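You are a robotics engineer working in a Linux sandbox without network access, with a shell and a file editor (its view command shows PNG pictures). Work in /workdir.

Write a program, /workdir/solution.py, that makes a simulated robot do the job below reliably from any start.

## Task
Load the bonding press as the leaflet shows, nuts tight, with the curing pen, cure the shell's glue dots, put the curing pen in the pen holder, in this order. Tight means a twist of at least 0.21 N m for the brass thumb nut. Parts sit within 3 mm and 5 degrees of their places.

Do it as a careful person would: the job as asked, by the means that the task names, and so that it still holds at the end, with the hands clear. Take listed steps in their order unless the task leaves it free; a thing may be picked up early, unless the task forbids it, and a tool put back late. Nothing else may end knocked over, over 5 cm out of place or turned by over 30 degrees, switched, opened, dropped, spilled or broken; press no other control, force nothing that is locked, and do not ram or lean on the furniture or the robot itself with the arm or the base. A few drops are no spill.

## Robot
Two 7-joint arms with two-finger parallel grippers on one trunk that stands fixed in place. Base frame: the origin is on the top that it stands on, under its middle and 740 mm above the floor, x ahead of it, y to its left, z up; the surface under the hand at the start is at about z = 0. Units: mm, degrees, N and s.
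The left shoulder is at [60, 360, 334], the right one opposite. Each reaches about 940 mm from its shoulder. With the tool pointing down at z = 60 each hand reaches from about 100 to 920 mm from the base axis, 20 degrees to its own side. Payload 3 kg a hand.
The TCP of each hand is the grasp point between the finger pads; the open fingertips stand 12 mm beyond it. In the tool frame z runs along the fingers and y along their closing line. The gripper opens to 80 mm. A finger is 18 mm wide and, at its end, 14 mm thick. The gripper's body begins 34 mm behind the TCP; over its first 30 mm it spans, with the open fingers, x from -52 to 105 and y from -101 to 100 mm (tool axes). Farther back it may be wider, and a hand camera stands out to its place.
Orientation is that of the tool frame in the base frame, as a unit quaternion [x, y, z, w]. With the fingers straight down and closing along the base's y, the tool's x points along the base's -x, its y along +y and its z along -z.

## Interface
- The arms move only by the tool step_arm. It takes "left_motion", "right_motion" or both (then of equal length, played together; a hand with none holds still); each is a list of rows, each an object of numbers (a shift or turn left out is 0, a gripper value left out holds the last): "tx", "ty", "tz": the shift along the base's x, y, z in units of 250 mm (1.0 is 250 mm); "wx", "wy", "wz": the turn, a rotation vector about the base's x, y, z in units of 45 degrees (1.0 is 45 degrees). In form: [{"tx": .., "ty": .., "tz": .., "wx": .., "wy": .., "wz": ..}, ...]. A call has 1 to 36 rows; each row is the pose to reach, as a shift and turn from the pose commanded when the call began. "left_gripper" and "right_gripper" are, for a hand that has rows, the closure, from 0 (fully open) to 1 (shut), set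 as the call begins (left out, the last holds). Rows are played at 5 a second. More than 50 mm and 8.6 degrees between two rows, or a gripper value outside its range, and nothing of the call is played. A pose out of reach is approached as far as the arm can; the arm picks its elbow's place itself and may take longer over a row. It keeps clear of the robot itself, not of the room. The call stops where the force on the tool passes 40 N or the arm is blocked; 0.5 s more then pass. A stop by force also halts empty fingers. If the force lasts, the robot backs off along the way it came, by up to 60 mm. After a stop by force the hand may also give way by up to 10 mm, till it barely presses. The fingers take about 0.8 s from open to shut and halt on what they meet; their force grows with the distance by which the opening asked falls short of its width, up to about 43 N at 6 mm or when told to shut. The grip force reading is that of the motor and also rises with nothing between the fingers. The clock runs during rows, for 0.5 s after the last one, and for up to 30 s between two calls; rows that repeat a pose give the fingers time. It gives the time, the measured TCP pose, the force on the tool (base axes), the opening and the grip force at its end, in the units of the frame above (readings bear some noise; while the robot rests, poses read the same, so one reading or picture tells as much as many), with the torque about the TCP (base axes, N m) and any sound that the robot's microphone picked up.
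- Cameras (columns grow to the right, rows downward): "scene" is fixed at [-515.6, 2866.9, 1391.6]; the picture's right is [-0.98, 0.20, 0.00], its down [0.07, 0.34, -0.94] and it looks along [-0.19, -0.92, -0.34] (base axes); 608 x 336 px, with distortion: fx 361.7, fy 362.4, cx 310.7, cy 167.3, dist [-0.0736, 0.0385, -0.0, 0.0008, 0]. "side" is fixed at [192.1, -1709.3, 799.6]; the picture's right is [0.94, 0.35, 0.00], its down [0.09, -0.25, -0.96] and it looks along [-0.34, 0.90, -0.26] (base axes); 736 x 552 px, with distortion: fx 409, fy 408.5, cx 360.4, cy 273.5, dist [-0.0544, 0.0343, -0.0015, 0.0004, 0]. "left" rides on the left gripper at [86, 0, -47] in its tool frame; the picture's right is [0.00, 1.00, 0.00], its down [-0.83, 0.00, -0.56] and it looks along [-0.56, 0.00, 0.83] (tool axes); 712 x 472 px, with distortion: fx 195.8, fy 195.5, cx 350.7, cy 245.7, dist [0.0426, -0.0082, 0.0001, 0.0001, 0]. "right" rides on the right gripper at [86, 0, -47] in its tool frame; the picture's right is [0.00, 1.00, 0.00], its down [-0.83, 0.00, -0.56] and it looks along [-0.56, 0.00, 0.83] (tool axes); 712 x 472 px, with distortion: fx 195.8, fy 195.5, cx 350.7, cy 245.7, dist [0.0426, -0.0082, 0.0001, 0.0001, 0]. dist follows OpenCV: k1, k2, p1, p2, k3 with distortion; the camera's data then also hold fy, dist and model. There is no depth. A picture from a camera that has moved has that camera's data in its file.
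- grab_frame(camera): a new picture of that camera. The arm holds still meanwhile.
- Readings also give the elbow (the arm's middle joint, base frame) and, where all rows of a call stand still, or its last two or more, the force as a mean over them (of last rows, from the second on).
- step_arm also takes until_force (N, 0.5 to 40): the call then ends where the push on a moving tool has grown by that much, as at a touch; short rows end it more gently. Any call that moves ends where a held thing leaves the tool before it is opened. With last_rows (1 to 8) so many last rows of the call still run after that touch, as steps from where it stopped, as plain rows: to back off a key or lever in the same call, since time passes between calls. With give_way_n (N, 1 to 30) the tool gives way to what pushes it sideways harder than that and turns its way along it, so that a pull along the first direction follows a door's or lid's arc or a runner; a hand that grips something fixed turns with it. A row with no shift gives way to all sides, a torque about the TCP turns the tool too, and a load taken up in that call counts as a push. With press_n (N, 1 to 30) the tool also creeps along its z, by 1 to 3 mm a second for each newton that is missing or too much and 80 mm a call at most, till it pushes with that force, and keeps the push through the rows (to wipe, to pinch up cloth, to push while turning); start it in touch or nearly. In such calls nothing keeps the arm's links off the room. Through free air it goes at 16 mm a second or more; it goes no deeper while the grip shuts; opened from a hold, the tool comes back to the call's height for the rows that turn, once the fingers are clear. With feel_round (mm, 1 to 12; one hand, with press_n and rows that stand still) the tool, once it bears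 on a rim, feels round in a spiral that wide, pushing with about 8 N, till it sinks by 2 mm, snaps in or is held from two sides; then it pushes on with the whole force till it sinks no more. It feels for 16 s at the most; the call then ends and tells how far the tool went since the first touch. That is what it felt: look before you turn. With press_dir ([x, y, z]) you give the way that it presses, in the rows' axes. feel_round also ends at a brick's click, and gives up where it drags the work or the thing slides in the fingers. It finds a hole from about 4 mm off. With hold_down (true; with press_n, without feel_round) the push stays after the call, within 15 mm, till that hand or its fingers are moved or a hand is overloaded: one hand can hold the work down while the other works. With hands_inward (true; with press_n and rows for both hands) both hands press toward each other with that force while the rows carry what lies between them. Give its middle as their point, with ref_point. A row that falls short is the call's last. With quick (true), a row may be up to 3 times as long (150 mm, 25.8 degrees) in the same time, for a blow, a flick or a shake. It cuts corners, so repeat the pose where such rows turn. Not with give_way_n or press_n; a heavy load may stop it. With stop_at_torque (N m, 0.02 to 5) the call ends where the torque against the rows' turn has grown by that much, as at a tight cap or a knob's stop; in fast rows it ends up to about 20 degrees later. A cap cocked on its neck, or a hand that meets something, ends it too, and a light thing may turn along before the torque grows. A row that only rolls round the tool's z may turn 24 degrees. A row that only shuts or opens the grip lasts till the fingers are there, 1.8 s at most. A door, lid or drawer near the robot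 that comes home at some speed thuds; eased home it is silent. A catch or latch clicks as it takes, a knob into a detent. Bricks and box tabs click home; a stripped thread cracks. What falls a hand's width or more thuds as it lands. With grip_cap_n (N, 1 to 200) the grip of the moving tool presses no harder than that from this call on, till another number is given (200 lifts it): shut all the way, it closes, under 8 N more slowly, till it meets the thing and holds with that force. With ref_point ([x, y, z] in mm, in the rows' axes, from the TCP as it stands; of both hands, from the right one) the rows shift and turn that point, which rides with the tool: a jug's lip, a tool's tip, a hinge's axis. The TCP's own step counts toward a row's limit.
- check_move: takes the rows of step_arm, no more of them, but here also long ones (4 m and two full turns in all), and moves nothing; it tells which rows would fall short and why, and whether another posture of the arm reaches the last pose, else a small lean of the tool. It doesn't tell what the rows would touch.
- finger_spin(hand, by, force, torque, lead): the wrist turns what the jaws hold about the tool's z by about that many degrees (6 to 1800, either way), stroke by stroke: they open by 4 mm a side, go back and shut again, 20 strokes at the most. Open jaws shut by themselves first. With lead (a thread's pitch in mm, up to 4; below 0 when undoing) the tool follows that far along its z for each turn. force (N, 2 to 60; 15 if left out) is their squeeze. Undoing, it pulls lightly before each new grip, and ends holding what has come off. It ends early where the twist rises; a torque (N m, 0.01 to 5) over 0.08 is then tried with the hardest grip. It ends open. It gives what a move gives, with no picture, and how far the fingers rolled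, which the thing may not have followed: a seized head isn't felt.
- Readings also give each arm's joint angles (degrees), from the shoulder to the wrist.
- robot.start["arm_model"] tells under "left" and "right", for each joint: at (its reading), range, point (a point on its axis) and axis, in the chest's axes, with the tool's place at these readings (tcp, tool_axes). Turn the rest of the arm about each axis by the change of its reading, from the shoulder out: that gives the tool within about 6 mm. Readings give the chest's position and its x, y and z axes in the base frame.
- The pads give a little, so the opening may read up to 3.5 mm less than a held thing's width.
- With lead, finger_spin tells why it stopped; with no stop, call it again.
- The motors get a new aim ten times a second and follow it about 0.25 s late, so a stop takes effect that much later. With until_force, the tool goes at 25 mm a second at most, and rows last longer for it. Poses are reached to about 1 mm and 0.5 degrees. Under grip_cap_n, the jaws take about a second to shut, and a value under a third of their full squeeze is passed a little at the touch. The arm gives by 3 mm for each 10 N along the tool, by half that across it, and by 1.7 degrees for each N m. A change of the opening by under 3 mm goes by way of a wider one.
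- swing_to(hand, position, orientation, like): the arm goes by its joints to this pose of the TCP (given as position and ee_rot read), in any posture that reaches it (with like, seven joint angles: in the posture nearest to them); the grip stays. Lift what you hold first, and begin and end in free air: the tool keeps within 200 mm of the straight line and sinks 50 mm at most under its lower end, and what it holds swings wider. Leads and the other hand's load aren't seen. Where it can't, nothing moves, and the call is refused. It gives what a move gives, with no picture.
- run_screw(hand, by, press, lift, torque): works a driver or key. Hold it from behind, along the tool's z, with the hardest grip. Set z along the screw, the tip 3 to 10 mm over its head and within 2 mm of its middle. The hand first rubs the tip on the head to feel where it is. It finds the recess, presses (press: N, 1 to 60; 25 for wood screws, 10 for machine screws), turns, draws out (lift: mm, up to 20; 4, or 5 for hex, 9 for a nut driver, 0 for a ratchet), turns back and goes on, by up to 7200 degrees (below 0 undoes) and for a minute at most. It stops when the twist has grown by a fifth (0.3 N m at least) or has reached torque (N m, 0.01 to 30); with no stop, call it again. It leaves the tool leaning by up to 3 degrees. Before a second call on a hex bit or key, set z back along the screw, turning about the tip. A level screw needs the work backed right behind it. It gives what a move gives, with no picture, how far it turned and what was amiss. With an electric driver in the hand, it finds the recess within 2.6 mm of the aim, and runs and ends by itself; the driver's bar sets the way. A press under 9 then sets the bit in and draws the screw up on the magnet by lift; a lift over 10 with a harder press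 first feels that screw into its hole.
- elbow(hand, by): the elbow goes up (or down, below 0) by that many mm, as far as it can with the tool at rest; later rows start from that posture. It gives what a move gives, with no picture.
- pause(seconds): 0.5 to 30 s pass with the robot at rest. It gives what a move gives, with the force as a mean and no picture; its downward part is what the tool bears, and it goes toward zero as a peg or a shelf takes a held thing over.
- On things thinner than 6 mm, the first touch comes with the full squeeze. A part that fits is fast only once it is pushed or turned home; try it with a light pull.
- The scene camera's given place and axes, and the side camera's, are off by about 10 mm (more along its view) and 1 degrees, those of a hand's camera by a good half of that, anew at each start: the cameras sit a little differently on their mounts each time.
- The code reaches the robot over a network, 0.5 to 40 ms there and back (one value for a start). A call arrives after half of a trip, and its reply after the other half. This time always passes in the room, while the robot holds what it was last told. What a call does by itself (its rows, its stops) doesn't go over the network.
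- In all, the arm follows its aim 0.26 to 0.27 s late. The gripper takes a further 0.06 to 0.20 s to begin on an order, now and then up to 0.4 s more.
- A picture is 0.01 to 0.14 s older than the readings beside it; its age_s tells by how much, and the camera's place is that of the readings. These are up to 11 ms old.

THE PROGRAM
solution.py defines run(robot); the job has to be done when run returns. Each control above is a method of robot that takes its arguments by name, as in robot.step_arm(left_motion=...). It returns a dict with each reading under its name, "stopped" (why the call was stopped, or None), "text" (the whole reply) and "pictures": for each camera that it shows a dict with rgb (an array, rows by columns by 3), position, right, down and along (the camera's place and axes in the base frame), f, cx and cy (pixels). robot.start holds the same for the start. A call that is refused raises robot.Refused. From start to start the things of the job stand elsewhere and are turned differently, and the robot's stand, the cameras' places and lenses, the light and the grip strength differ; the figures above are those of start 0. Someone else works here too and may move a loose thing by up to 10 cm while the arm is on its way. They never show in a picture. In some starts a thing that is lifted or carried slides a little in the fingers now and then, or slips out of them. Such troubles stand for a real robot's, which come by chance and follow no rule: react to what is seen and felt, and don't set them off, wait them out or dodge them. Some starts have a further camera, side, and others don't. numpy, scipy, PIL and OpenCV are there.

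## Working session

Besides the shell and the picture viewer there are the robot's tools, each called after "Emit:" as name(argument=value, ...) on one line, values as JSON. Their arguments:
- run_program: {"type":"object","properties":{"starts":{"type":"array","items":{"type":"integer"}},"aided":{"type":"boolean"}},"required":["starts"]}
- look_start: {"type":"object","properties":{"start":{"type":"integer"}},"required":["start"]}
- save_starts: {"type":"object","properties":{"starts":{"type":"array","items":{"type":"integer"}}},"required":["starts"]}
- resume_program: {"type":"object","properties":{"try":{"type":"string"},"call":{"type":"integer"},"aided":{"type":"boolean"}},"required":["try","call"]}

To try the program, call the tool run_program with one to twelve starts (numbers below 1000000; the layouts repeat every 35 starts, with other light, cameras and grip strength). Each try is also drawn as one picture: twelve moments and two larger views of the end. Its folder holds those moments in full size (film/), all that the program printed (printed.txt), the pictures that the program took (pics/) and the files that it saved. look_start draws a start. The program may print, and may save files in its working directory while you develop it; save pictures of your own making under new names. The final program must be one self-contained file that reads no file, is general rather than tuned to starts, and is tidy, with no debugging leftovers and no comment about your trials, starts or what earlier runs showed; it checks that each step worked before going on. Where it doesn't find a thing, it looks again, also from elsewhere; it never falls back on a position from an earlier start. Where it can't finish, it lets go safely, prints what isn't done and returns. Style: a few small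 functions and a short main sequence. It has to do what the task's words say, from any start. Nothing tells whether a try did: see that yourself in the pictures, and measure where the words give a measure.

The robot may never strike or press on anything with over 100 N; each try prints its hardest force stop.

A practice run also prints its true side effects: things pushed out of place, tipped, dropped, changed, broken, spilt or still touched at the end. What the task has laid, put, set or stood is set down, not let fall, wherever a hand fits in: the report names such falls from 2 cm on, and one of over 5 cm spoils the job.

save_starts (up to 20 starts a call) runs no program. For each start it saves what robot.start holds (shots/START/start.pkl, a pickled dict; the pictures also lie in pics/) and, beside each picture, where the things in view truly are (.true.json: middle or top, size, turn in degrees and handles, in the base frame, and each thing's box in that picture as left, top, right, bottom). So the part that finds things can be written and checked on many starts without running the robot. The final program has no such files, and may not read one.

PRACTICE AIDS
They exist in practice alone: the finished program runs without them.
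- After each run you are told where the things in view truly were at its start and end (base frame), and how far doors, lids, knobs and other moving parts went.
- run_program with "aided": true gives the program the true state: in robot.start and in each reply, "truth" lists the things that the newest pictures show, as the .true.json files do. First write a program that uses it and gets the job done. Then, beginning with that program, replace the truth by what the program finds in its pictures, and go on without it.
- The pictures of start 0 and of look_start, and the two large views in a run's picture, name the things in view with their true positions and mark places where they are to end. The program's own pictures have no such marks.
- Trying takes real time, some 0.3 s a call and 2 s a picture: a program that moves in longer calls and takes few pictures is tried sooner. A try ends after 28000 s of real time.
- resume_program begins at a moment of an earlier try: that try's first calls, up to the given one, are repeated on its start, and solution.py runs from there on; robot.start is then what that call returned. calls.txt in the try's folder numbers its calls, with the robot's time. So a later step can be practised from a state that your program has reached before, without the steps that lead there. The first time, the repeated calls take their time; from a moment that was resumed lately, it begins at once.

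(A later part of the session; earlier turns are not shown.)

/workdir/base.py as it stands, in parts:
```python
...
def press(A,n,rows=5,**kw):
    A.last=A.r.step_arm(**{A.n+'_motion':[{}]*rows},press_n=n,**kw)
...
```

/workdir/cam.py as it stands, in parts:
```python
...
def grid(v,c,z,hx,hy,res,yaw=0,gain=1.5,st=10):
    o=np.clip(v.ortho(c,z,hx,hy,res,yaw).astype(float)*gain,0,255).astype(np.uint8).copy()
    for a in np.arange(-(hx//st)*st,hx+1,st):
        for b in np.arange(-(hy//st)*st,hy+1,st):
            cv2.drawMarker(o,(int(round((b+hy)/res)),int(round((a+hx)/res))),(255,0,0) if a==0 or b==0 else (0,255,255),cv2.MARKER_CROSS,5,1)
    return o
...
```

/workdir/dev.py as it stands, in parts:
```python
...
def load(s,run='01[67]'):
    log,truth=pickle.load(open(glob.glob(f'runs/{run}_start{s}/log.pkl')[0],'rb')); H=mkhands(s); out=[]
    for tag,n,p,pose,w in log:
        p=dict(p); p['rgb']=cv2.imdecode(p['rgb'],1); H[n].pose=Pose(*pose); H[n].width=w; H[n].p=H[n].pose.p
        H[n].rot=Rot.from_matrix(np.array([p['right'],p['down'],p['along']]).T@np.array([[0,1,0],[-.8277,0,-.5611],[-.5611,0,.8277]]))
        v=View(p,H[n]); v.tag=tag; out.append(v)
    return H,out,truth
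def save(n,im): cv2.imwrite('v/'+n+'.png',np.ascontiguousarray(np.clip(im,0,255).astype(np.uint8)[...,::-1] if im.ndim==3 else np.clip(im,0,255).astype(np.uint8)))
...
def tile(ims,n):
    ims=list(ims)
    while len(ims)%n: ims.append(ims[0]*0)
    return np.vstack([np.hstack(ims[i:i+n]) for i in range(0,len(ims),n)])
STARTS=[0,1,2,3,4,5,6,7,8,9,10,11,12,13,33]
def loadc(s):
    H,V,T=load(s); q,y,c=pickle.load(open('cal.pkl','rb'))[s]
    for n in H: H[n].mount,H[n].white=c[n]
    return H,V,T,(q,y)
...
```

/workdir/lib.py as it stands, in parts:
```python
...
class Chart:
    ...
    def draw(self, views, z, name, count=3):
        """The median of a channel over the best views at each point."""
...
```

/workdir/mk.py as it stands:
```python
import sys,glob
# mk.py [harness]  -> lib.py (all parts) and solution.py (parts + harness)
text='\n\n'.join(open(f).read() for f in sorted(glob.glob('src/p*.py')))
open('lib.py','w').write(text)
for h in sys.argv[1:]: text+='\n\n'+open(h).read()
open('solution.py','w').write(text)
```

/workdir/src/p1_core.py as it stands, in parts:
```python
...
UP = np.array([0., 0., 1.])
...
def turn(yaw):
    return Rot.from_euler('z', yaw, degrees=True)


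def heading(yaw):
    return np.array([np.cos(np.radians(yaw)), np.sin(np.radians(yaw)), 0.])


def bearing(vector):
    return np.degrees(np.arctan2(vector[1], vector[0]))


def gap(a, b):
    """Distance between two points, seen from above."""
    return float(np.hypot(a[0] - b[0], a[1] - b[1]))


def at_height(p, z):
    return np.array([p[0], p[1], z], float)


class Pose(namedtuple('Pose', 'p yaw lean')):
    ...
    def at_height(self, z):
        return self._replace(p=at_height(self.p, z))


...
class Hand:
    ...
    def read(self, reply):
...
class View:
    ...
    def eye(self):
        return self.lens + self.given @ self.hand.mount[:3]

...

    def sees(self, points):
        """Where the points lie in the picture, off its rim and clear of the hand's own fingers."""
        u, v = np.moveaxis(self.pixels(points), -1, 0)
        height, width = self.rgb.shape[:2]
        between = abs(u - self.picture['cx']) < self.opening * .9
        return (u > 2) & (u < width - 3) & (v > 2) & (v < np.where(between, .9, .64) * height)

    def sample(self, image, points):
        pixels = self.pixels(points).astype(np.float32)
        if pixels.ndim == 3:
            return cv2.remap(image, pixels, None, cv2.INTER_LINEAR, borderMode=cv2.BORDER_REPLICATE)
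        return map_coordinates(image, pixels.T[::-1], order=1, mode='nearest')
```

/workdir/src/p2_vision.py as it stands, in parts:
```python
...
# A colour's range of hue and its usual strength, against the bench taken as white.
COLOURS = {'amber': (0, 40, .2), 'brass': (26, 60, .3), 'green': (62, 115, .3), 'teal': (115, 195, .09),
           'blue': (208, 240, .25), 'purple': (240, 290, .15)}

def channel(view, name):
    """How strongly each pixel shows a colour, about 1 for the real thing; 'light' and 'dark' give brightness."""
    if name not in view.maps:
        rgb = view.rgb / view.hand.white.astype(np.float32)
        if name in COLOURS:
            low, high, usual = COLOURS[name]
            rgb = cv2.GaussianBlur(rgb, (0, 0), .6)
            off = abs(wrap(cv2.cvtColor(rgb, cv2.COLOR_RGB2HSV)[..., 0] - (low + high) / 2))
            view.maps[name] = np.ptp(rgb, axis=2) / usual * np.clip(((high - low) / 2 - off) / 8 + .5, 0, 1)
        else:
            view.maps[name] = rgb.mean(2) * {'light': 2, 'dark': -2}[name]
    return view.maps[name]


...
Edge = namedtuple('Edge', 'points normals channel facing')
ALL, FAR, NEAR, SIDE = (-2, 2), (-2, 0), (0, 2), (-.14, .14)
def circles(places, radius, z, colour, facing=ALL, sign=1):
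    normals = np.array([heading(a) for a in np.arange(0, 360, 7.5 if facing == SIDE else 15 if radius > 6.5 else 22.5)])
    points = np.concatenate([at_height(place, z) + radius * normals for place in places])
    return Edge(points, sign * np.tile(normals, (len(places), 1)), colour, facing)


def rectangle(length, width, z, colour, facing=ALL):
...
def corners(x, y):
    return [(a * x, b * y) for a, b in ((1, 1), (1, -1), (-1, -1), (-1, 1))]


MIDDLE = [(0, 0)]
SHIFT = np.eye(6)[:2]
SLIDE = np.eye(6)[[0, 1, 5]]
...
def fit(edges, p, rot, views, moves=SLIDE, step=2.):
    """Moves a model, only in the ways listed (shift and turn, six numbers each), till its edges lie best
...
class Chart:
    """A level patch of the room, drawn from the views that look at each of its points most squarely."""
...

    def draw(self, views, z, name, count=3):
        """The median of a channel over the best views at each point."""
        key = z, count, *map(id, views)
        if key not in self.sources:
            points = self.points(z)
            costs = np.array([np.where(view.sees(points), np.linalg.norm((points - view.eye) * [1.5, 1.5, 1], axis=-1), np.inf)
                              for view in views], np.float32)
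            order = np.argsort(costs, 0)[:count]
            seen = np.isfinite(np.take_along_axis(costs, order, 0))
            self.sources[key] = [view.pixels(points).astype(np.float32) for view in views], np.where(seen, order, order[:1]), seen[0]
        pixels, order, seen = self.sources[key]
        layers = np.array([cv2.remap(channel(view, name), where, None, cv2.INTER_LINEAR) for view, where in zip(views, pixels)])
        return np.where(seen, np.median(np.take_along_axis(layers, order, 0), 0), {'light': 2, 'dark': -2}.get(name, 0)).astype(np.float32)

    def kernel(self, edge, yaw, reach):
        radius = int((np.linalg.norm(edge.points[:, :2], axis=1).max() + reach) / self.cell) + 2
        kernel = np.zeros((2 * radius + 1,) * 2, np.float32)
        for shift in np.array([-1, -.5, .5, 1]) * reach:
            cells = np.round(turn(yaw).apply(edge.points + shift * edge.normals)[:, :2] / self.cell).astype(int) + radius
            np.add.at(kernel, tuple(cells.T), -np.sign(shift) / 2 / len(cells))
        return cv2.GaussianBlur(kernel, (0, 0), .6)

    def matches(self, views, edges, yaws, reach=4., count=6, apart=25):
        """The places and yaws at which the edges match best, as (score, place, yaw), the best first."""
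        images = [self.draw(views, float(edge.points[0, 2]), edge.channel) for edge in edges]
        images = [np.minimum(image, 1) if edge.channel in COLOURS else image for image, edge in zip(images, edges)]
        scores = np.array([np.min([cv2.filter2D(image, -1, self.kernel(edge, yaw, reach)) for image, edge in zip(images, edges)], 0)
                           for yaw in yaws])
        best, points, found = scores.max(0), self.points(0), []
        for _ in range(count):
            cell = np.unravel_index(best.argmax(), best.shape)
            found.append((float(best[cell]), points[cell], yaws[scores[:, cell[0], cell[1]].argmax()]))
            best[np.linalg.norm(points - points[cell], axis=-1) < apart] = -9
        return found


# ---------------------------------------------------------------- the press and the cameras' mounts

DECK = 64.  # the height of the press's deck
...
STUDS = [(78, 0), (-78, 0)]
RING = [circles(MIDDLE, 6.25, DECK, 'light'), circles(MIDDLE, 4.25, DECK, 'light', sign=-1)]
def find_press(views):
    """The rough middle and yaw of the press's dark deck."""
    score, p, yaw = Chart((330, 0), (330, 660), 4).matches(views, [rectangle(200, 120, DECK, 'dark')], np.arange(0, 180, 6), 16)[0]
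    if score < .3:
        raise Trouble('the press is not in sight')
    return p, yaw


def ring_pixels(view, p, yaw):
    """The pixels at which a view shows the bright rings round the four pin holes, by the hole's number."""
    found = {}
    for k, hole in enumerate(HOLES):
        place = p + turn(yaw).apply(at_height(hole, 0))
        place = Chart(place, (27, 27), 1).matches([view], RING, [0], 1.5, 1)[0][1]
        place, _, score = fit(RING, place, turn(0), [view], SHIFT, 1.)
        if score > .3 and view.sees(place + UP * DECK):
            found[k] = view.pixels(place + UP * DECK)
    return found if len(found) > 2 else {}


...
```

View /workdir/v/a.png

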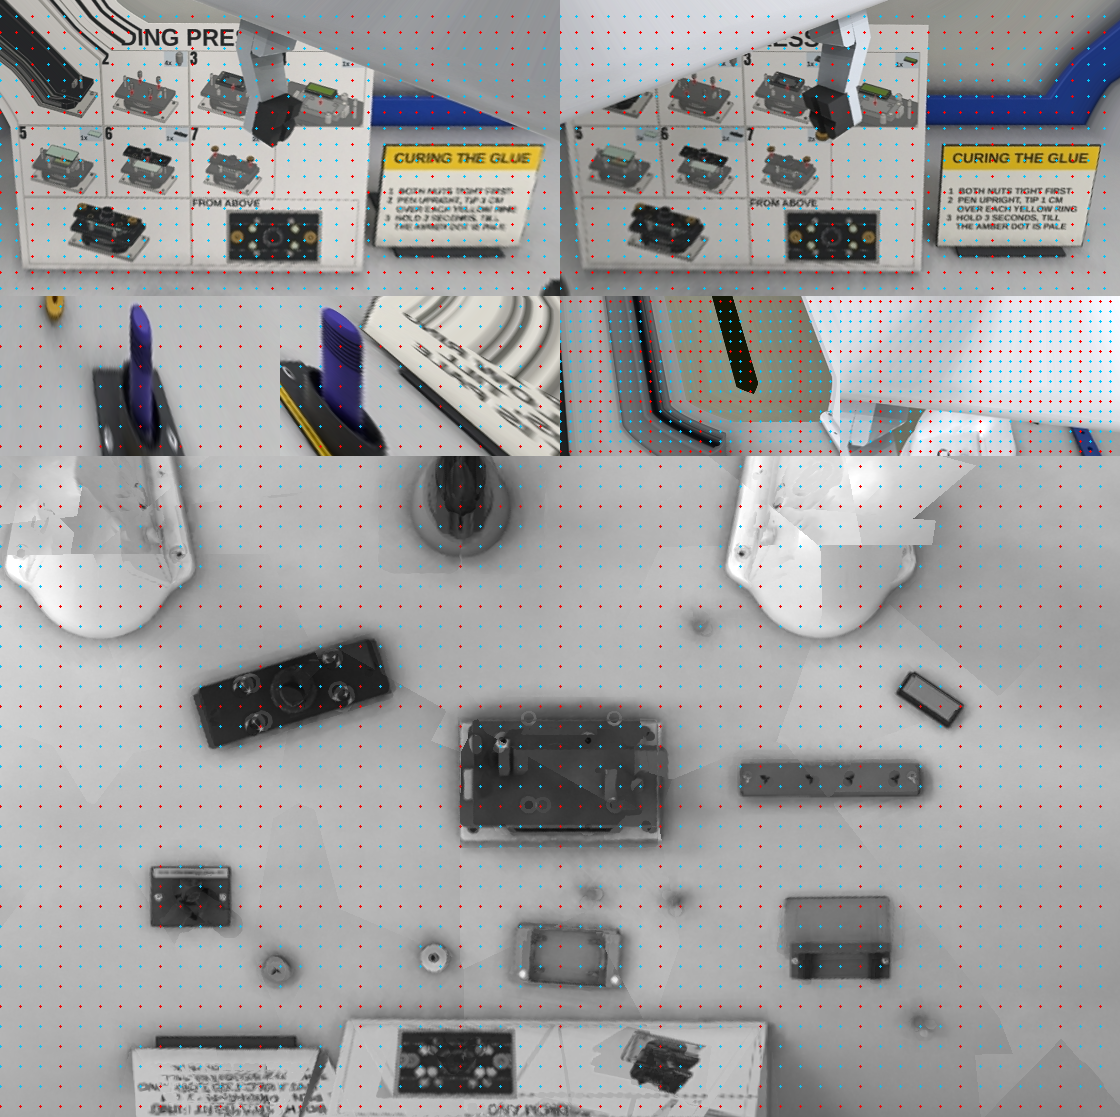

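```bash
cd /workdir; cat > src/p3_things.py <<'E'
# ---------------------------------------------------------------- the things on the bench

@dataclass(eq=False)
class Kind:
    """A sort of thing, in its own frame: origin under its middle, x along its length."""
    name: str
    marks: list  # the edges by which it is found
    edges: list  # the edges by which it is measured
    solids: list  # (x, y, length, width, height) blocks; width 0 makes a cylinder
    period: float = 180  # the turn after which it looks the same; 0 where it is round
    sure: float = .3  # the least contrast of the real thing


@dataclass(eq=False)
class Thing:
    kind: Kind
    p: np.ndarray
    rot: Rot
    score: float = 0.

    @property
    def yaw(self):
        return bearing(self.rot.apply([1, 0, 0]))

    @property
    def tilt(self):
        return np.degrees(np.arccos(np.clip(self.rot.apply(UP)[2], -1, 1)))

    def point(self, local):
        return self.p + self.rot.apply(local)


def slanted(edge, x, up):
    """An edge printed on a sheet that leans back by 27 degrees."""
    lean = Rot.from_euler('x', 63, degrees=True)
    return edge._replace(points=lean.apply(edge.points + [x, up, 0]), normals=lean.apply(edge.normals))


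def wedge(width, height):
    return [(0, 40 + z / 2, width, 90, z + 12) for z in np.arange(0, height, 12)]


DOTS = corners(45, 19)
PLATE_TOP = 17.7
SHEET_FOOT = Edge(np.linspace([-205, 0, 0], [205, 0, 0], 60), np.tile([0., -1, 0], (60, 1)), 'light', ALL)

PIN = Kind('locating pin', [circles(MIDDLE, 5, 31, 'light')],
           [circles(MIDDLE, 4.7, 31, 'light')], [(0, 0, 14, 0, 31)], 0, .1)
SHELL = Kind('shell', [circles(DOTS, 4.5, 12, 'amber')], [circles(DOTS, 4.5, 13, 'amber')], [(0, 0, 104, 58, 13)])
DISPLAY = Kind('display', [rectangle(56, 20, 12, 'green')], [rectangle(56, 20, 9, 'green'), rectangle(56, 20, 9, 'light')],
               [(0, 0, 64, 26, 9)])
GLASS = Kind('glass', [rectangle(104, 58, 12, 'teal')], [rectangle(104, 58, 4, 'teal', FAR), rectangle(104, 58, 0, 'teal', NEAR)],
             [(0, 0, 104, 58, 4)])
PLATE = Kind('pressure plate', [circles(DOTS, 10, 18, 'brass'), rectangle(188, 60, 12, 'dark')],
             [circles(DOTS, 9.5, PLATE_TOP, 'brass'), circles(DOTS, 7, PLATE_TOP, 'brass', sign=-1)],
             [(0, 0, 188, 60, 18), (0, 0, 32, 0, 45)])
NUT = Kind('thumb nut', [circles(MIDDLE, 14, 12, 'brass')],
           [circles(MIDDLE, 14, 14, 'brass', FAR), circles(MIDDLE, 4.2, 14, 'brass', NEAR, -1)], [(0, 0, 28, 0, 14)], 0)
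PEN = Kind('curing pen', [circles(MIDDLE, 10, 110, 'purple')],
           [circles(MIDDLE, 9, 120, 'purple', FAR)] + [circles(MIDDLE, 9, z, 'purple', SIDE) for z in (60, 70, 105, 115)],
           [(0, 0, 18, 0, 122)], 0)
LEAFLET = Kind('leaflet', [SHEET_FOOT, rectangle(116, 40, 40, 'dark')._replace(points=rectangle(116, 40, 40, 'dark').points + [100, 22, 0])],
               [SHEET_FOOT, slanted(rectangle(114, 62, 0, 'dark'), 100, 44)], wedge(440, 265), 360, .15)
CARD = Kind('card', [rectangle(140, 12, 0, 'dark')], [rectangle(140, 12, 3, 'dark')], wedge(210, 125), 360)
PRESS = Kind('press', [], [], [(0, 0, 202, 132, 10), (0, 0, 202, 122, DECK), (56, 0, 9, 22, 85), (-56, 0, 9, 22, 85)]
             + [(x, y, 10, 0, 111) for x, y in STUDS])


def best_views(views, p, count=4):
    return sorted((view for view in views if view.sees(p)), key=lambda view: np.linalg.norm((view.eye - p) * [1.5, 1.5, 1]))[:count]


def candidates(kind, views, chart, yaws=None, count=6):
    """What may be things of a kind on a chart, measured, the likeliest first."""
    if yaws is None:
        yaws = np.arange(0, kind.period, 6) if kind.period else [0]
    things = []
    for score, p, yaw in chart.matches(views, kind.marks, yaws, count=count):
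        p, rot, fine = fit(kind.edges, p, turn(yaw), best_views(views, p), SLIDE if kind.period else SHIFT)
        things.append(Thing(kind, p, rot, fine)); things[-1].coarse = score
    return sorted(things, key=lambda thing: -thing.score)
E
python - <<'E'
s=open('src/p2_vision.py').read()
s=s.replace("""COLOURS = {'amber': (0, 40, .2), 'brass': (26, 60, .3), 'green': (62, 115, .3), 'teal': (115, 195, .09),
           'blue': (208, 240, .25), 'purple': (240, 290, .15)}""","""COLOURS = {'amber': (0, 35, .4), 'brass': (30, 60, .4), 'green': (62, 115, .4), 'teal': (115, 225, .1),
           'blue': (200, 240, .25), 'purple': (238, 290, .25)}""")
s=s.replace("""            view.maps[name] = np.ptp(rgb, axis=2) / usual * np.clip(((high - low) / 2 - off) / 8 + .5, 0, 1)
""","""            strength = np.maximum(rgb @ np.float32([-.69, 1, -.31]), 0) if name == 'teal' else np.ptp(rgb, axis=2)
            view.maps[name] = strength / usual * np.clip(((high - low) / 2 - off) / 8 + .5, 0, 1)
""")
open('src/p2_vision.py','w').write(s)
E
python mk.py; cat > /tmp/d.py <<'E'
from dev import *
NAMES={PIN:'pin',SHELL:'shell',DISPLAY:'display',GLASS:'glass',PLATE:'pressure plate',NUT:'nut',PEN:'curing pen',LEAFLET:'leaflet',CARD:'card'}
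for s in STARTS:
    H,V,T,P=loadc(s); S=[v for v in V if v.tag=='survey']; t0=time.time()
    ch=Chart((310,P[0][1]),(370,640),2); line=f'{s:2d} '
    for k,n in NAMES.items():
        if k is PIN: continue
        c=candidates(k,S,ch,np.arange(-114,-65,3) if k in(LEAFLET,CARD) else None,4)
        tt=[t for t in T if t['name'].endswith(n)]
        if k is CARD: line+=f'card {c[0].p[:2].round()} {c[0].yaw:.0f} {c[0].score:.2f} {c[1].score:.2f}'; continue
        for t in tt:
            if k is LEAFLET: t=dict(t,centre=np.array(t['centre'])-96.5*heading(t['yaw']+90))
        def err(x):
            t=min(tt,key=lambda t:gap(t['centre'],x.p)); cen=np.array(t['centre'])-(96.5*heading(t['yaw']+90) if k is LEAFLET else 0)
            return gap(cen,x.p)
        good=[x for x in c if err(x)<25]; bad=[x for x in c if err(x)>=25]
        line+=n.split()[-1][:3]+' '+','.join(f'{err(x):.0f}:{x.coarse*100:.0f}/{x.score*100:.0f}' for x in good[:len(tt)])+(f' ({max(x.coarse for x in bad)*100:.0f}/{max(x.score for x in bad)*100:.0f})' if bad else '')+' | '
    print(line,round(time.time()-t0))
E
python - < /tmp/d.py
```

```text
 0 she 1:58/65 (37/32) | dis 1:73/42 | gla 4:22/34 | pla 1:59/45 (32/24) | nut 1:73/77,1:77/69 (42/36) | pen 0:67/69 (6/2) | lea 3:34/45 (24/21) | card [ 535. -285.] -90 0.77 0.73 19
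 1 she 1:81/86 (41/50) | dis 1:71/54 (14/16) | gla 6:24/24 (27/13) | pla 1:58/43 (26/26) | nut 1:80/82,1:66/81 (44/46) | pen 0:69/72 (5/6) | lea 4:32/51 (28/31) | card [ 535. -284.] -90 0.73 0.73 19
 2 she 0:65/60 (40/33) | dis 1:70/50 (11/14) | gla 4:23/23 (26/13) | pla 1:62/41 (26/20) | nut 1:83/85,1:74/78 (44/39) | pen 0:61/72 (4/2) | lea 2:35/47 (31/13) | card [ 536. -385.] -90 0.76 0.76 22
 3 she 0:74/82 (42/41) | dis 0:28/57 (10/17) | gla 0:27/40 (20/14) | pla 1:66/46 (34/32) | nut 0:74/71,1:68/71 (45/42) | pen 0:61/69 (5/6) | lea 4:31/48 (29/19) | card [ 536. -385.] -90 0.73 0.73 23
 4 she 1:75/80 (41/44) | dis 1:32/71 | gla 3:59/28 | pla 0:47/49 (23/23) | nut 0:77/82,0:78/73 (48/22) | pen 0:62/72 (5/2) | lea 2:50/45 (39/30) | card [ 435. -285.] -90 0.80 0.79 23
 5 she 1:76/79 (42/39) | dis 1:69/62 (12/18) | gla 3:65/27 | pla 1:68/39 (27/22) | nut 0:79/78,1:73/68 (47/48) | pen 0:64/69 (4/2) | lea 4:40/49 (28/31) | card [ 535. -285.] -90 0.71 0.71 23
 6 she 1:80/74 (41/38) | dis 1:29/57 (9/16) | gla 1:53/27 (27/11) | pla 1:58/47 (26/30) | nut 0:79/76,1:75/67 (49/48) | pen 0:67/71 (4/3) | lea 5:31/48 (25/18) | card [ 536. -285.] -90 0.76 0.76 23
 7 she 0:81/73 (42/37) | dis 1:27/51 (10/16) | gla 3:26/32 (22/15) | pla 1:55/52 (27/25) | nut 0:71/78,1:78/76 (47/46) | pen 0:63/72 (4/2) | lea 3:36/47 (27/17) | card [ 536. -385.] -90 0.71 0.71 22
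 8 she 1:54/66 (35/37) | dis 0:82/71 (10/23) | gla 1:61/42 | pla 0:62/47 (29/21) | nut 0:77/80,1:71/77 (40/41) | pen 0:66/71 (5/3) | lea 4:37/47 (25/22) | card [ 536. -234.] -90 0.76 0.76 24
 9 she 0:58/62 (41/35) | dis 1:70/61 (11/18) | gla 1:59/34 (25/16) | pla 1:55/43 (24/22) | nut 0:74/75,0:80/68 (46/45) | pen 0:68/69 (6/2) | lea 4:32/51 (24/22) | card [ 536. -285.] -90 0.74 0.74 23
10 she 0:68/79 (41/39) | dis 0:29/53 (11/16) | gla 1:44/39 | pla 0:53/41 (26/25) | nut 0:67/74,0:76/74 (46/47) | pen 0:68/68 (5/2) | lea 5:37/44 (24/16) | card [ 536. -285.] -90 0.75 0.75 21
11 she 1:72/74 (41/36) | dis 0:76/58 (8/16) | gla 2:58/38 (21/19) | pla 0:49/55 (23/35) | nut 1:78/78,1:80/74 (49/51) | pen 1:77/76 (5/2) | lea 3:42/49 (31/24) | card [ 486. -335.] -90 0.72 0.72 22
13 she 1:59/54 (38/29) | dis 1:25/44 (10/10) | gla 0:24/37 (17/14) | pla 0:55/43 (24/28) | nut 0:76/66,1:74/59 (54/52) | pen 0:61/68 (3/1) | lea 3:27/42 (21/15) | card [ 536. -385.] -90 0.65 0.65 23
33 she 0:74/66 (41/35) | dis 0:27/58 (9/16) | gla 6:28/30 (19/20) | pla 0:53/38 (29/17) | nut 0:78/65,1:77/50 (50/44) | pen 0:64/66 (4/2) | lea 5:25/46 (31/19) | card [536. -85.] -90 0.68 0.68 22
```

```bash
cd /workdir; cat > /tmp/e.py <<'E'
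from dev import *
ims=[]
for s in STARTS:
    H,V,T,P=loadc(s); S=[v for v in V if v.tag=='survey']
    pins=[t for t in T if 'pin' in t['name']]; 
    if len(pins)!=4: print(s,len(pins))
    for t in pins:
        ch=Chart(t['centre'],(24,24),1.)
        a=[ch.draw(S,z,'light',5) for z in (0,31)]
        ims.append(cv2.resize(np.hstack([(x/np.median(x)-1)*400+128 for x in a]),None,fx=1.5,fy=1.5))
save('a',tile(ims,8))
E
python - < /tmp/e.py
```

```text
(no output)
```

View /workdir/v/a.png

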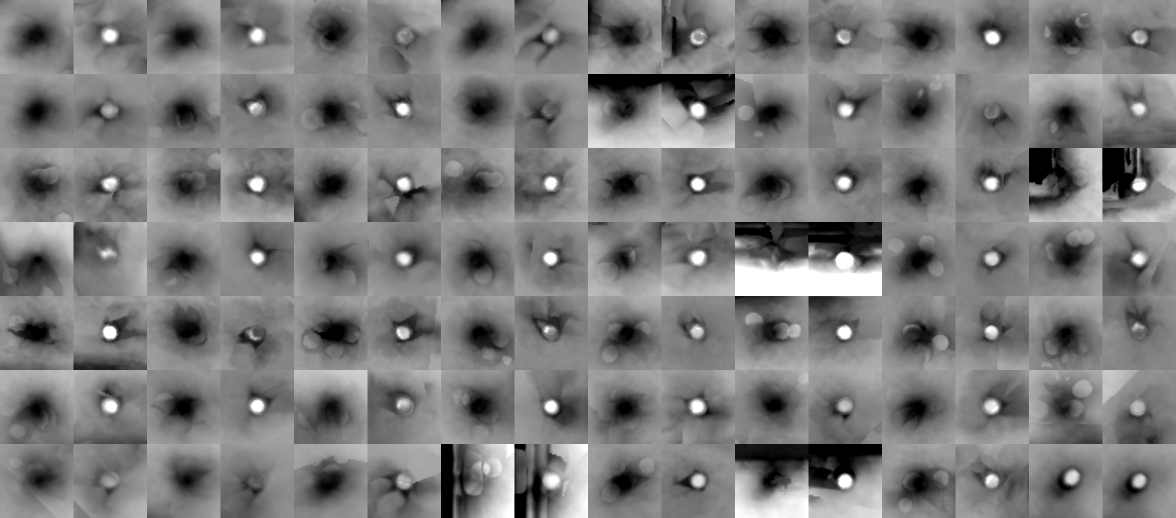

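```bash
cd /workdir; python - <<'E'
s=open('src/p2_vision.py').read()
a=s.index("    def draw(self"); b=s.index("    def kernel(")
s=s[:a]+'''    def draw(self, views, z, name, count=3, treat=lambda layer: layer):
        """The median of a channel over the best views at each point."""
        key = z, *views
        if key not in self.sources:
            points = self.points(z)
            pixels = [view.pixels(points).astype(np.float32) for view in views]
            costs = np.array([np.where(view.holds(where), view.remoteness(points), np.inf)
                              for view, where in zip(views, pixels)], np.float32)
            order = np.argsort(costs, 0)[:5]
            seen = np.isfinite(np.take_along_axis(costs, order, 0))
            self.sources[key] = pixels, np.where(seen, order, order[:1]), seen[0]
        pixels, order, seen = self.sources[key]
        layers = np.array([treat(cv2.remap(channel(view, name), where, None, cv2.INTER_LINEAR, borderMode=cv2.BORDER_REPLICATE))
                           for view, where in zip(views, pixels)])
        return np.median(np.take_along_axis(layers, order[:count], 0), 0) * seen

    def spots(self, views, z, name, radius):
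        """By how much each point outdoes the circle round it, in the direction where that is least."""
        def treat(layer):
            layer = cv2.GaussianBlur(layer, (0, 0), radius / 4.5 / self.cell)
            shifts = [np.round(heading(a)[:2] * radius / self.cell).astype(int) for a in range(0, 180, 30)]
            return layer - np.max([np.roll(layer, s, (0, 1)) + np.roll(layer, -s, (0, 1)) for s in shifts], 0) / 2
        return self.draw(views, z, name, 5, treat)

'''+s[b:]
a=s.index("    def matches(self"); b=s.index("# ---------------------------------------------------------------- the press and")
s=s[:a]+'''    def match(self, views, edges, yaws, reach=4.):
        """At each point, how well the worst of the edges matches at the best of the yaws, and that yaw."""
        images = [self.draw(views, float(edge.points[0, 2]), edge.channel) for edge in edges]
        images = [np.minimum(image, 1) if edge.channel in COLOURS else image for image, edge in zip(images, edges)]
        scores = np.array([np.min([cv2.filter2D(image, -1, self.kernel(edge, yaw, reach))
                                   for image, edge in zip(images, edges)], 0) for yaw in yaws])
        return scores.max(0), np.asarray(yaws)[scores.argmax(0)]

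    def peaks(self, scores, yaws, count=1, apart=20):
        """The highest scores, each with its place and yaw."""
        scores, points, found = scores.copy(), self.points(0), []
        for _ in range(count):
            cell = np.unravel_index(scores.argmax(), scores.shape)
            found.append((float(scores[cell]), points[cell], float(yaws[cell])))
            scores[np.linalg.norm(points - points[cell], axis=-1) < apart] = -9
        return found


'''+s[b:]
s=s.replace("""    score, p, yaw = Chart((330, 0), (330, 660), 4).matches(views, [rectangle(200, 120, DECK, 'dark')], np.arange(0, 180, 6), 16)[0]
""","""    chart = Chart((330, 0), (330, 660), 4)
    (score, p, yaw), = chart.peaks(*chart.match(views, [rectangle(200, 120, DECK, 'dark')], np.arange(0, 180, 6), 16))
""")
s=s.replace("""        place = p + turn(yaw).apply(at_height(hole, 0))
        place = Chart(place, (27, 27), 1).matches([view], RING, [0], 1.5, 1)[0][1]
""","""        chart = Chart(p + turn(yaw).apply(at_height(hole, 0)), (27, 27), 1)
        (_, place, _), = chart.peaks(*chart.match([view], RING, [0], 1.5))
""")
s=s.replace("rgb.mean(2) * {'light': 2, 'dark': -2}[name]","(rgb.mean(2) - 1) * {'light': 2, 'dark': -2}[name]")
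open('src/p2_vision.py','w').write(s)
s=open('src/p1_core.py').read()
a=s.index("    def sees(self"); b=s.index("    def sample(")
s=s[:a]+'''    def holds(self, pixels):
        """Where the pixels lie off the picture's rim and clear of the hand's own fingers."""
        u, v = np.moveaxis(pixels, -1, 0)
        height, width = self.rgb.shape[:2]
        between = abs(u - self.picture['cx']) < self.opening * .9
        return (u > 2) & (u < width - 3) & (v > 2) & (v < np.where(between, .9, .64) * height)

    def sees(self, points):
        return self.holds(self.pixels(points))

    def remoteness(self, points):
        """Low for what the camera sees from near and from above."""
        return np.sqrt((points - self.eye) ** 2 @ [2.2, 2.2, 1])

'''+s[b:]
open('src/p1_core.py','w').write(s)
s=open('src/p3_things.py').read()
a=s.index("def best_views")
s=s[:a]+'''HOLDER = Kind('pen holder', [], [], [(0, 0, 80, 80, 10), (0, 0, 38, 0, 55)])
ARM_BASE = Kind('arm base', [], [], [(0, 0, 140, 0, 430), (-70, 0, 170, 192, 25), (-70, 0, 170, 140, 140)])
TRUNK = Kind('trunk', [], [], [(0, 0, 104, 0, 330), (-96, 0, 110, 0, 900)])


def best_views(views, p, count=4):
    return sorted((view for view in views if view.sees(p)), key=lambda view: view.remoteness(p))[:count]


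def measure(kind, p, yaw, views):
    """Fits a thing that stands on the bench; the glass may also lie on its rest, at any slope."""
    views, rot = best_views(views, p), turn(yaw)
    if kind is GLASS:
        fits = [fit(kind.edges, at_height(p, z), rot, views) for z in (0, 7, 14)]
        p, rot, _ = max(fits, key=lambda result: result[2])
        return Thing(kind, *fit(kind.edges, p, rot, views, np.eye(6)))
    return Thing(kind, *fit(kind.edges, p, rot, views, SLIDE if kind.period else SHIFT))


class Bench:
    """Where everything is, and how much room that leaves."""

    def __init__(self, press, hands):
        self.press = press
        self.fixed = [press, Thing(TRUNK, np.zeros(3), turn(0))]
        self.fixed += [Thing(ARM_BASE, at_height(hand.base, 0), turn(0)) for hand in hands]
        self.things = []
        self.grid = Chart(press.p + [70, 0, 0], (560, 1000), 2)
        self.top = Chart(press.p + [70, 0, 0], (396, 670), 2)
        self.low = np.zeros((len(self.grid.x), len(self.grid.y)), np.float32)

    def cells(self, points):
        cells = np.round((points[..., :2] - [self.grid.x[0], self.grid.y[0]]) / self.grid.cell).astype(int)
        return tuple(np.moveaxis(np.clip(cells, 0, np.array(self.low.shape) - 1), -1, 0))

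    def heights(self, without=()):
        """The height of what stands on each cell of the grid."""
        blocks = [thing.point(block_corners(*solid)) for thing in self.fixed + self.things if thing not in without
                  for solid in thing.kind.solids]
        heights = np.zeros_like(self.low)
        for block in sorted(blocks, key=lambda block: block[:, 2].max()):
            outline = cv2.convexHull(np.int32(np.stack(self.cells(block)[::-1], -1)))
            cv2.fillConvexPoly(heights, outline, float(block[:, 2].max()))
        return np.maximum(heights, self.low)

    def search(self, kind, views, chart, without=(), yaws=None, count=1):
        """The things of a kind that the views show on a chart, outside what is known to be there."""
        if kind is PIN:
            scores = np.minimum(chart.spots(views, 31., 'light', 7.5), .25) + chart.spots(views, 0., 'dark', 15)
            scores, yaws = scores * 4, 0 * scores
        else:
            scores, yaws = chart.match(views, kind.marks, np.arange(0, kind.period or 1, 6) if yaws is None else yaws)
        scores[self.heights(without)[self.cells(chart.points(0))] > (17 if kind is GLASS else 0)] = -9
        found = []
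        for score, p, yaw in chart.peaks(scores, yaws, count + 2):
            thing = measure(kind, p, yaw, views); thing.coarse = score
            if all(gap(thing.p, other.p) > 13 for other in found):
                found.append(thing)
        return found

    def take_stock(self, views):
        """Finds the furniture first, so that what is printed on it isn't taken for a part."""
        self.fixed += self.search(LEAFLET, views, self.top, yaws=np.arange(-117, -62, 3))[:1]
        self.fixed += self.search(CARD, views, self.top, yaws=np.arange(-105, -74, 5))[:1]
        pen = self.search(PEN, views, self.top)[0]
        self.fixed.append(Thing(HOLDER, pen.p, turn(0)))
        self.things.append(pen)
        blue = self.top.draw(views, 12., 'blue') > .4
        self.low[self.cells(self.top.points(0)[blue])] = 14
        self.log = {}
        for kind, count in ((PLATE, 1), (SHELL, 1), (DISPLAY, 1), (NUT, 2), (GLASS, 1), (PIN, 4)):
            self.log[kind] = self.search(kind, views, self.top, count=count)
            self.things += self.log[kind][:count]
'''
s=s.replace('''def slanted(''','''def block_corners(x, y, length, width, height):
    outline = corners(length / 2, width / 2) if width else [length / 2 * heading(a)[:2] for a in range(0, 360, 30)]
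    return np.array([(x + u, y + v, z) for u, v in outline for z in (0, height)])


def slanted(''')
s=s.replace("[circles(MIDDLE, 4.7, 31, 'light')], [(0, 0, 14","[circles(MIDDLE, 4.7, 31, 'light'), circles(MIDDLE, 7, 25, 'dark', FAR)]\n           + [circles(MIDDLE, 7, z, 'dark', SIDE) for z in (13, 20)], [(0, 0, 14")
s=s.replace("""[circles(MIDDLE, 14, 12, 'brass')],""","""[circles(MIDDLE, 14, 12, 'brass')],""")
open('src/p3_things.py','w').write(s)
E
python mk.py; cat > /tmp/d.py <<'E'
from dev import *
NAMES={PIN:'pin',SHELL:'shell',DISPLAY:'display',GLASS:'glass',PLATE:'pressure plate',NUT:'nut'}
for s in STARTS[int(sys.argv[1])::2]:
    H,V,T,P=loadc(s); S=[v for v in V if v.tag=='survey']; t0=time.time()
    b=Bench(Thing(PRESS,P[0],turn(P[1])),H.values()); b.take_stock(S); line=f'{s:2d} '
    for k,n in NAMES.items():
        c=b.log[k]; tt=[t for t in T if t['name'].endswith(n)]
        err=lambda x:min(gap(t['centre'],x.point([0,0,2])) for t in tt)
        good=[x for x in c if err(x)<10]; bad=[x for x in c if err(x)>=10]
        line+=n.split()[-1][:3]+' '+','.join(f'{err(x):.0f}:{x.coarse*100:.0f}/{x.score*100:.0f}' for x in good)+(f' ({max(x.coarse for x in bad)*100:.0f}/{max(x.score for x in bad)*100:.0f})' if bad else '')+' | '
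        if k is GLASS: line+=f"z {c[0].p[2]+2:.1f}/{tt[0]['centre'][2]} tilt {c[0].tilt:.0f}/{tt[0]['tilt']} "
    print(line,round(time.time()-t0))
E
export OMP_NUM_THREADS=1; python - 0 < /tmp/d.py > /tmp/o0 & python - 1 < /tmp/d.py; wait; cat /tmp/o0
```

```text
 1 pin 1:244/24,0:240/21,2:237/29,1:188/22 (199/18) | she 1:83/86 (42/41) | dis 1:72/54 | gla 1:53/48 (27/21) | z 16.1/16.0 tilt 2/0 pla 1:57/43 (26/26) | nut 1:80/82,1:66/81 (11/16) |  25
 3 pin 1:252/18,1:247/21 (262/18) | she 0:75/82 (42/41) | dis 0:73/57 | gla 0:51/40 | z 2.6/2.0 tilt 1/0 pla 1:67/46 (35/32) | nut 0:75/71,1:68/71 (14/9) |  22
 5 pin 0:257/30,0:253/26,1:235/27,1:133/20 (116/17) | she 1:77/79 (42/38) | dis 1:67/62 | gla 1:67/57 (38/31) | z 16.0/16.0 tilt 1/0 pla 1:66/39 (27/22) | nut 0:80/78,1:72/68 (9/17) |  23
 7 pin 1:269/28,1:242/25,1:235/18 (232/16) | she 0:80/73 (42/37) | dis 1:67/50 | gla 1:55/50 | z 16.0/16.0 tilt 14/15 pla 1:55/52 (27/25) | nut 0:80/76,0:72/78 (20/13) |  31
 9 pin 1:267/27,1:253/27,0:250/28,1:167/16 (243/19) | she 0:57/62 (40/33) | dis 1:69/61 | gla 0:60/52 | z 14.2/14.0 tilt 11/12 pla 1:54/43 (24/22) | nut 0:79/68,0:75/75 (9/15) |  28
11 pin 1:252/22,0:239/22,0:205/23 (205/13) | she 1:73/74 (42/36) | dis 0:73/58 | gla 0:57/49 | z 12.2/12.0 tilt 12/12 pla 0:49/55 (23/35) | nut 0:79/74,1:77/78 (8/12) |  30
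33 pin 1:278/28,1:268/25,1:215/33,1:211/27 (186/17) | she 0:74/66 (41/35) | dis 0:68/58 (19/14) | gla 0:59/54 (29/29) | z 16.0/16.0 tilt 1/0 pla 0:53/37 (29/17) | nut 0:78/65,1:77/50 (42/19) |  29
 0 pin 0:271/23,1:255/19,1:255/19,1:183/12 (189/13) | she 1:56/65 (36/32) | dis 1:75/42 | gla 0:63/48 | z 15.0/16.0 tilt 0/1 pla 1:59/45 (31/24) | nut 1:78/69,1:71/77 (9/14) |  27
 2 pin 1:273/27,0:265/21,1:240/25,1:132/10 (174/19) | she 1:65/60 (40/33) | dis 1:71/50 | gla 0:55/45 | z 15.5/16.0 tilt 2/0 pla 1:59/41 (24/20) | nut 1:82/85,1:76/78 (19/15) |  24
 4 pin 1:245/28,1:237/25,1:233/26,1:226/22 (146/12) | she 1:77/80 (42/37) | dis 1:77/70 (35/36) | gla 1:59/57 (29/28) | z 15.6/16.0 tilt 1/0 pla 0:47/49 (24/23) | nut 0:79/73,0:77/82 (10/18) |  27
 6 pin 0:246/23,1:244/23,0:243/22,2:176/9 (246/19) | she 1:80/74 (40/38) | dis 1:74/56 | gla 1:52/47 (26/21) | z 15.0/15.0 tilt 10/11 pla 1:58/47 (26/30) | nut 0:80/76,1:76/67 (8/23) |  28
 8 pin 0:284/32,1:249/29,1:217/22,2:183/18 (246/19) | she 1:55/66 (35/37) | dis 0:81/71 | gla 0:61/55 | z 10.5/11.0 tilt 13/17 pla 0:65/47 (28/19) | nut 0:76/80,1:70/77 (9/12) |  29
10 pin 0:280/26,0:251/27,0:241/19,1:215/16 (250/17) | she 0:67/79 (40/39) | dis 0:70/53 | gla 1:43/39 | z 2.1/2.0 tilt 0/0 pla 0:53/41 (25/25) | nut 0:77/74,0:67/74 (9/14) |  27
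13 pin 1:249/25,1:207/16 (242/17) | she 1:58/54 (36/29) | dis 1:61/42 | gla 0:49/37 | z 2.5/2.0 tilt 0/0 pla 0:55/44 (23/28) | nut 1:75/59,0:74/66 (21/10) |  29
```

```bash
cd /workdir; cat > /tmp/e.py <<'E'
from dev import *
out={}
for s in STARTS[int(sys.argv[1])::2]:
    H,V,T,P=loadc(s); S=[v for v in V if v.tag=='survey']
    b=Bench(Thing(PRESS,P[0],turn(P[1])),H.values()); b.take_stock(S); b.things=[t for t in b.things if t.kind is not PIN]
    top=b.top.spots(S,31.,'light',7.5); foot=b.top.spots(S,0.,'dark',15)
    pickle.dump((b.top.x,b.top.y,top,foot,b.heights()[b.cells(b.top.points(0))],b.top.draw(S,12.,'light'),[t['centre'] for t in T if 'pin' in t['name']]),open(f'/tmp/pin{s}.pkl','wb'))
E
export OMP_NUM_THREADS=1; python - 0 < /tmp/e.py & python - 1 < /tmp/e.py; wait; python - <<'E'
from dev import *
ims=[]
for s in (3,13,8,10):
    x,y,top,foot,h,light,pins=pickle.load(open(f'/tmp/pin{s}.pkl','rb'))
    im=np.dstack([light*70+150]*3); im[h>0]*=[1,.8,.8]; im=im.clip(0,255).astype(np.uint8).copy()
    sc=(np.minimum(top,.25)+foot)*4; sc[h>0]=-9
    ch=Chart((x.mean(),y.mean()),(396,670),2)
    for v,p,_ in ch.peaks(sc,sc,9): cv2.circle(im,(int((p[1]-y[0])/2),int((p[0]-x[0])/2)),9,(255,0,0),1)
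    for p in pins: cv2.circle(im,(int((p[1]-y[0])/2),int((p[0]-x[0])/2)),13,(0,200,0),1)
    ims.append(im)
save('a',tile(ims,2))
E
```

```text
(no output)
```

View /workdir/v/a.png

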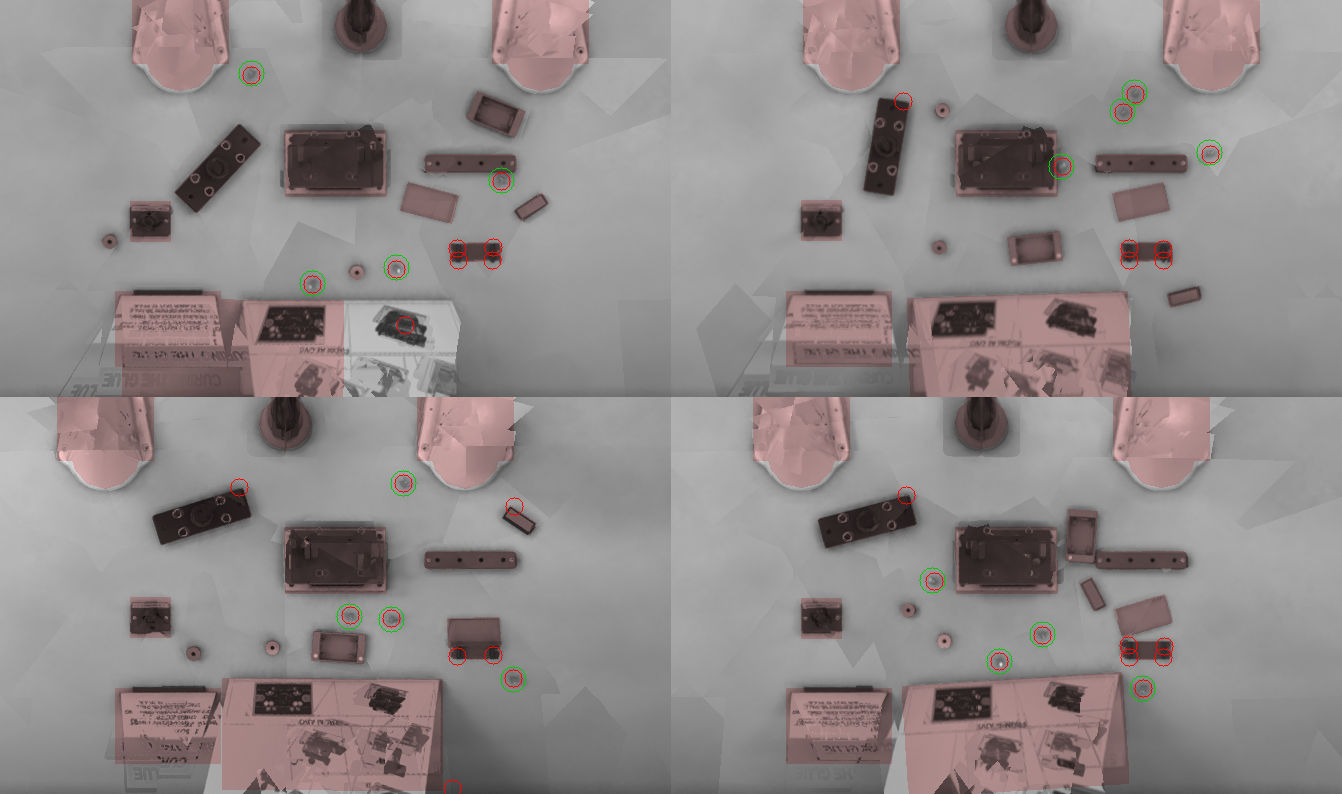

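```bash
cd /workdir; python - <<'E'
from dev import *
for s in STARTS:
    x,y,top,foot,h,light,pins=pickle.load(open(f'/tmp/pin{s}.pkl','rb'))
    m=cv2.morphologyEx((h==14).astype(np.uint8),cv2.MORPH_CLOSE,np.ones((11,11)))|(h>0)
    m=cv2.dilate(m.astype(np.uint8),np.ones((5,5)))
    f=cv2.dilate(foot,np.ones((3,3)))
    sc=np.sqrt(top.clip(0,.4)*f.clip(0,.3)); sc[m>0]=-9
    ch=Chart((x.mean(),y.mean()),(396,670),2); g=[];b=[]
    for v,p,_ in ch.peaks(sc,sc,7):
        i,j=int(round((p[0]-x[0])/2)),int(round((p[1]-y[0])/2))
        (g if min(gap(p,q) for q in pins)<6 else b).append(f'{v*100:.0f}({top[i,j]*100:.0f},{f[i,j]*100:.0f})'+('' if min(gap(p,q) for q in pins)<6 else f'@{p[0]:.0f},{p[1]:.0f}'))
    print(s,*g,'|',*b[:2])
E
```

```text
0 35(51,43) 35(51,38) 35(41,37) 21(15,31) | 7(11,4)@81,452 5(1,23)@83,-430
1 35(42,35) 35(51,32) 33(37,39) 25(29,22) | 11(6,22)@89,-434 8(17,3)@81,454
2 35(43,41) 35(53,40) 35(41,32) 13(6,28) | 8(2,29)@87,-430 6(12,3)@81,452
3 35(56,36) 35(45,35) 33(58,27) 13(6,32) | 10(6,15)@607,88 9(4,20)@589,68
4 35(48,36) 35(46,32) 35(58,33) 35(49,34) | 8(3,21)@89,-432 5(2,12)@-101,326
5 35(51,37) 35(57,31) 35(58,36) 19(64,9) | 10(13,9)@81,446 7(3,16)@91,-432
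6 35(40,36) 35(59,36) 35(63,36) 27(26,27) | 7(8,6)@81,446 6(2,25)@87,-430
7 35(41,34) 35(46,42) 35(51,36) | 7(2,21)@89,-432 5(12,2)@81,-454
8 35(78,46) 35(46,37) 35(42,32) 25(22,34) | 15(14,16)@741,166 9(3,27)@85,-430
9 35(41,34) 35(63,42) 35(42,37) 25(21,28) | 9(12,7)@81,452 7(16,3)@81,-454
10 35(82,35) 35(65,44) 35(57,35) 33(38,29) | 7(18,3)@81,-454 6(21,2)@81,454
11 35(57,38) 35(53,35) 30(32,27) 18(18,19) | 9(13,6)@81,446 7(9,6)@81,-448
13 33(37,40) 28(27,29) 21(37,12) 14(6,30) | 7(10,5)@81,-448 6(2,15)@91,-430
33 35(54,34) 35(55,44) 35(49,42) 33(51,28) | 28(66,19)@577,172 25(48,16)@567,224
```

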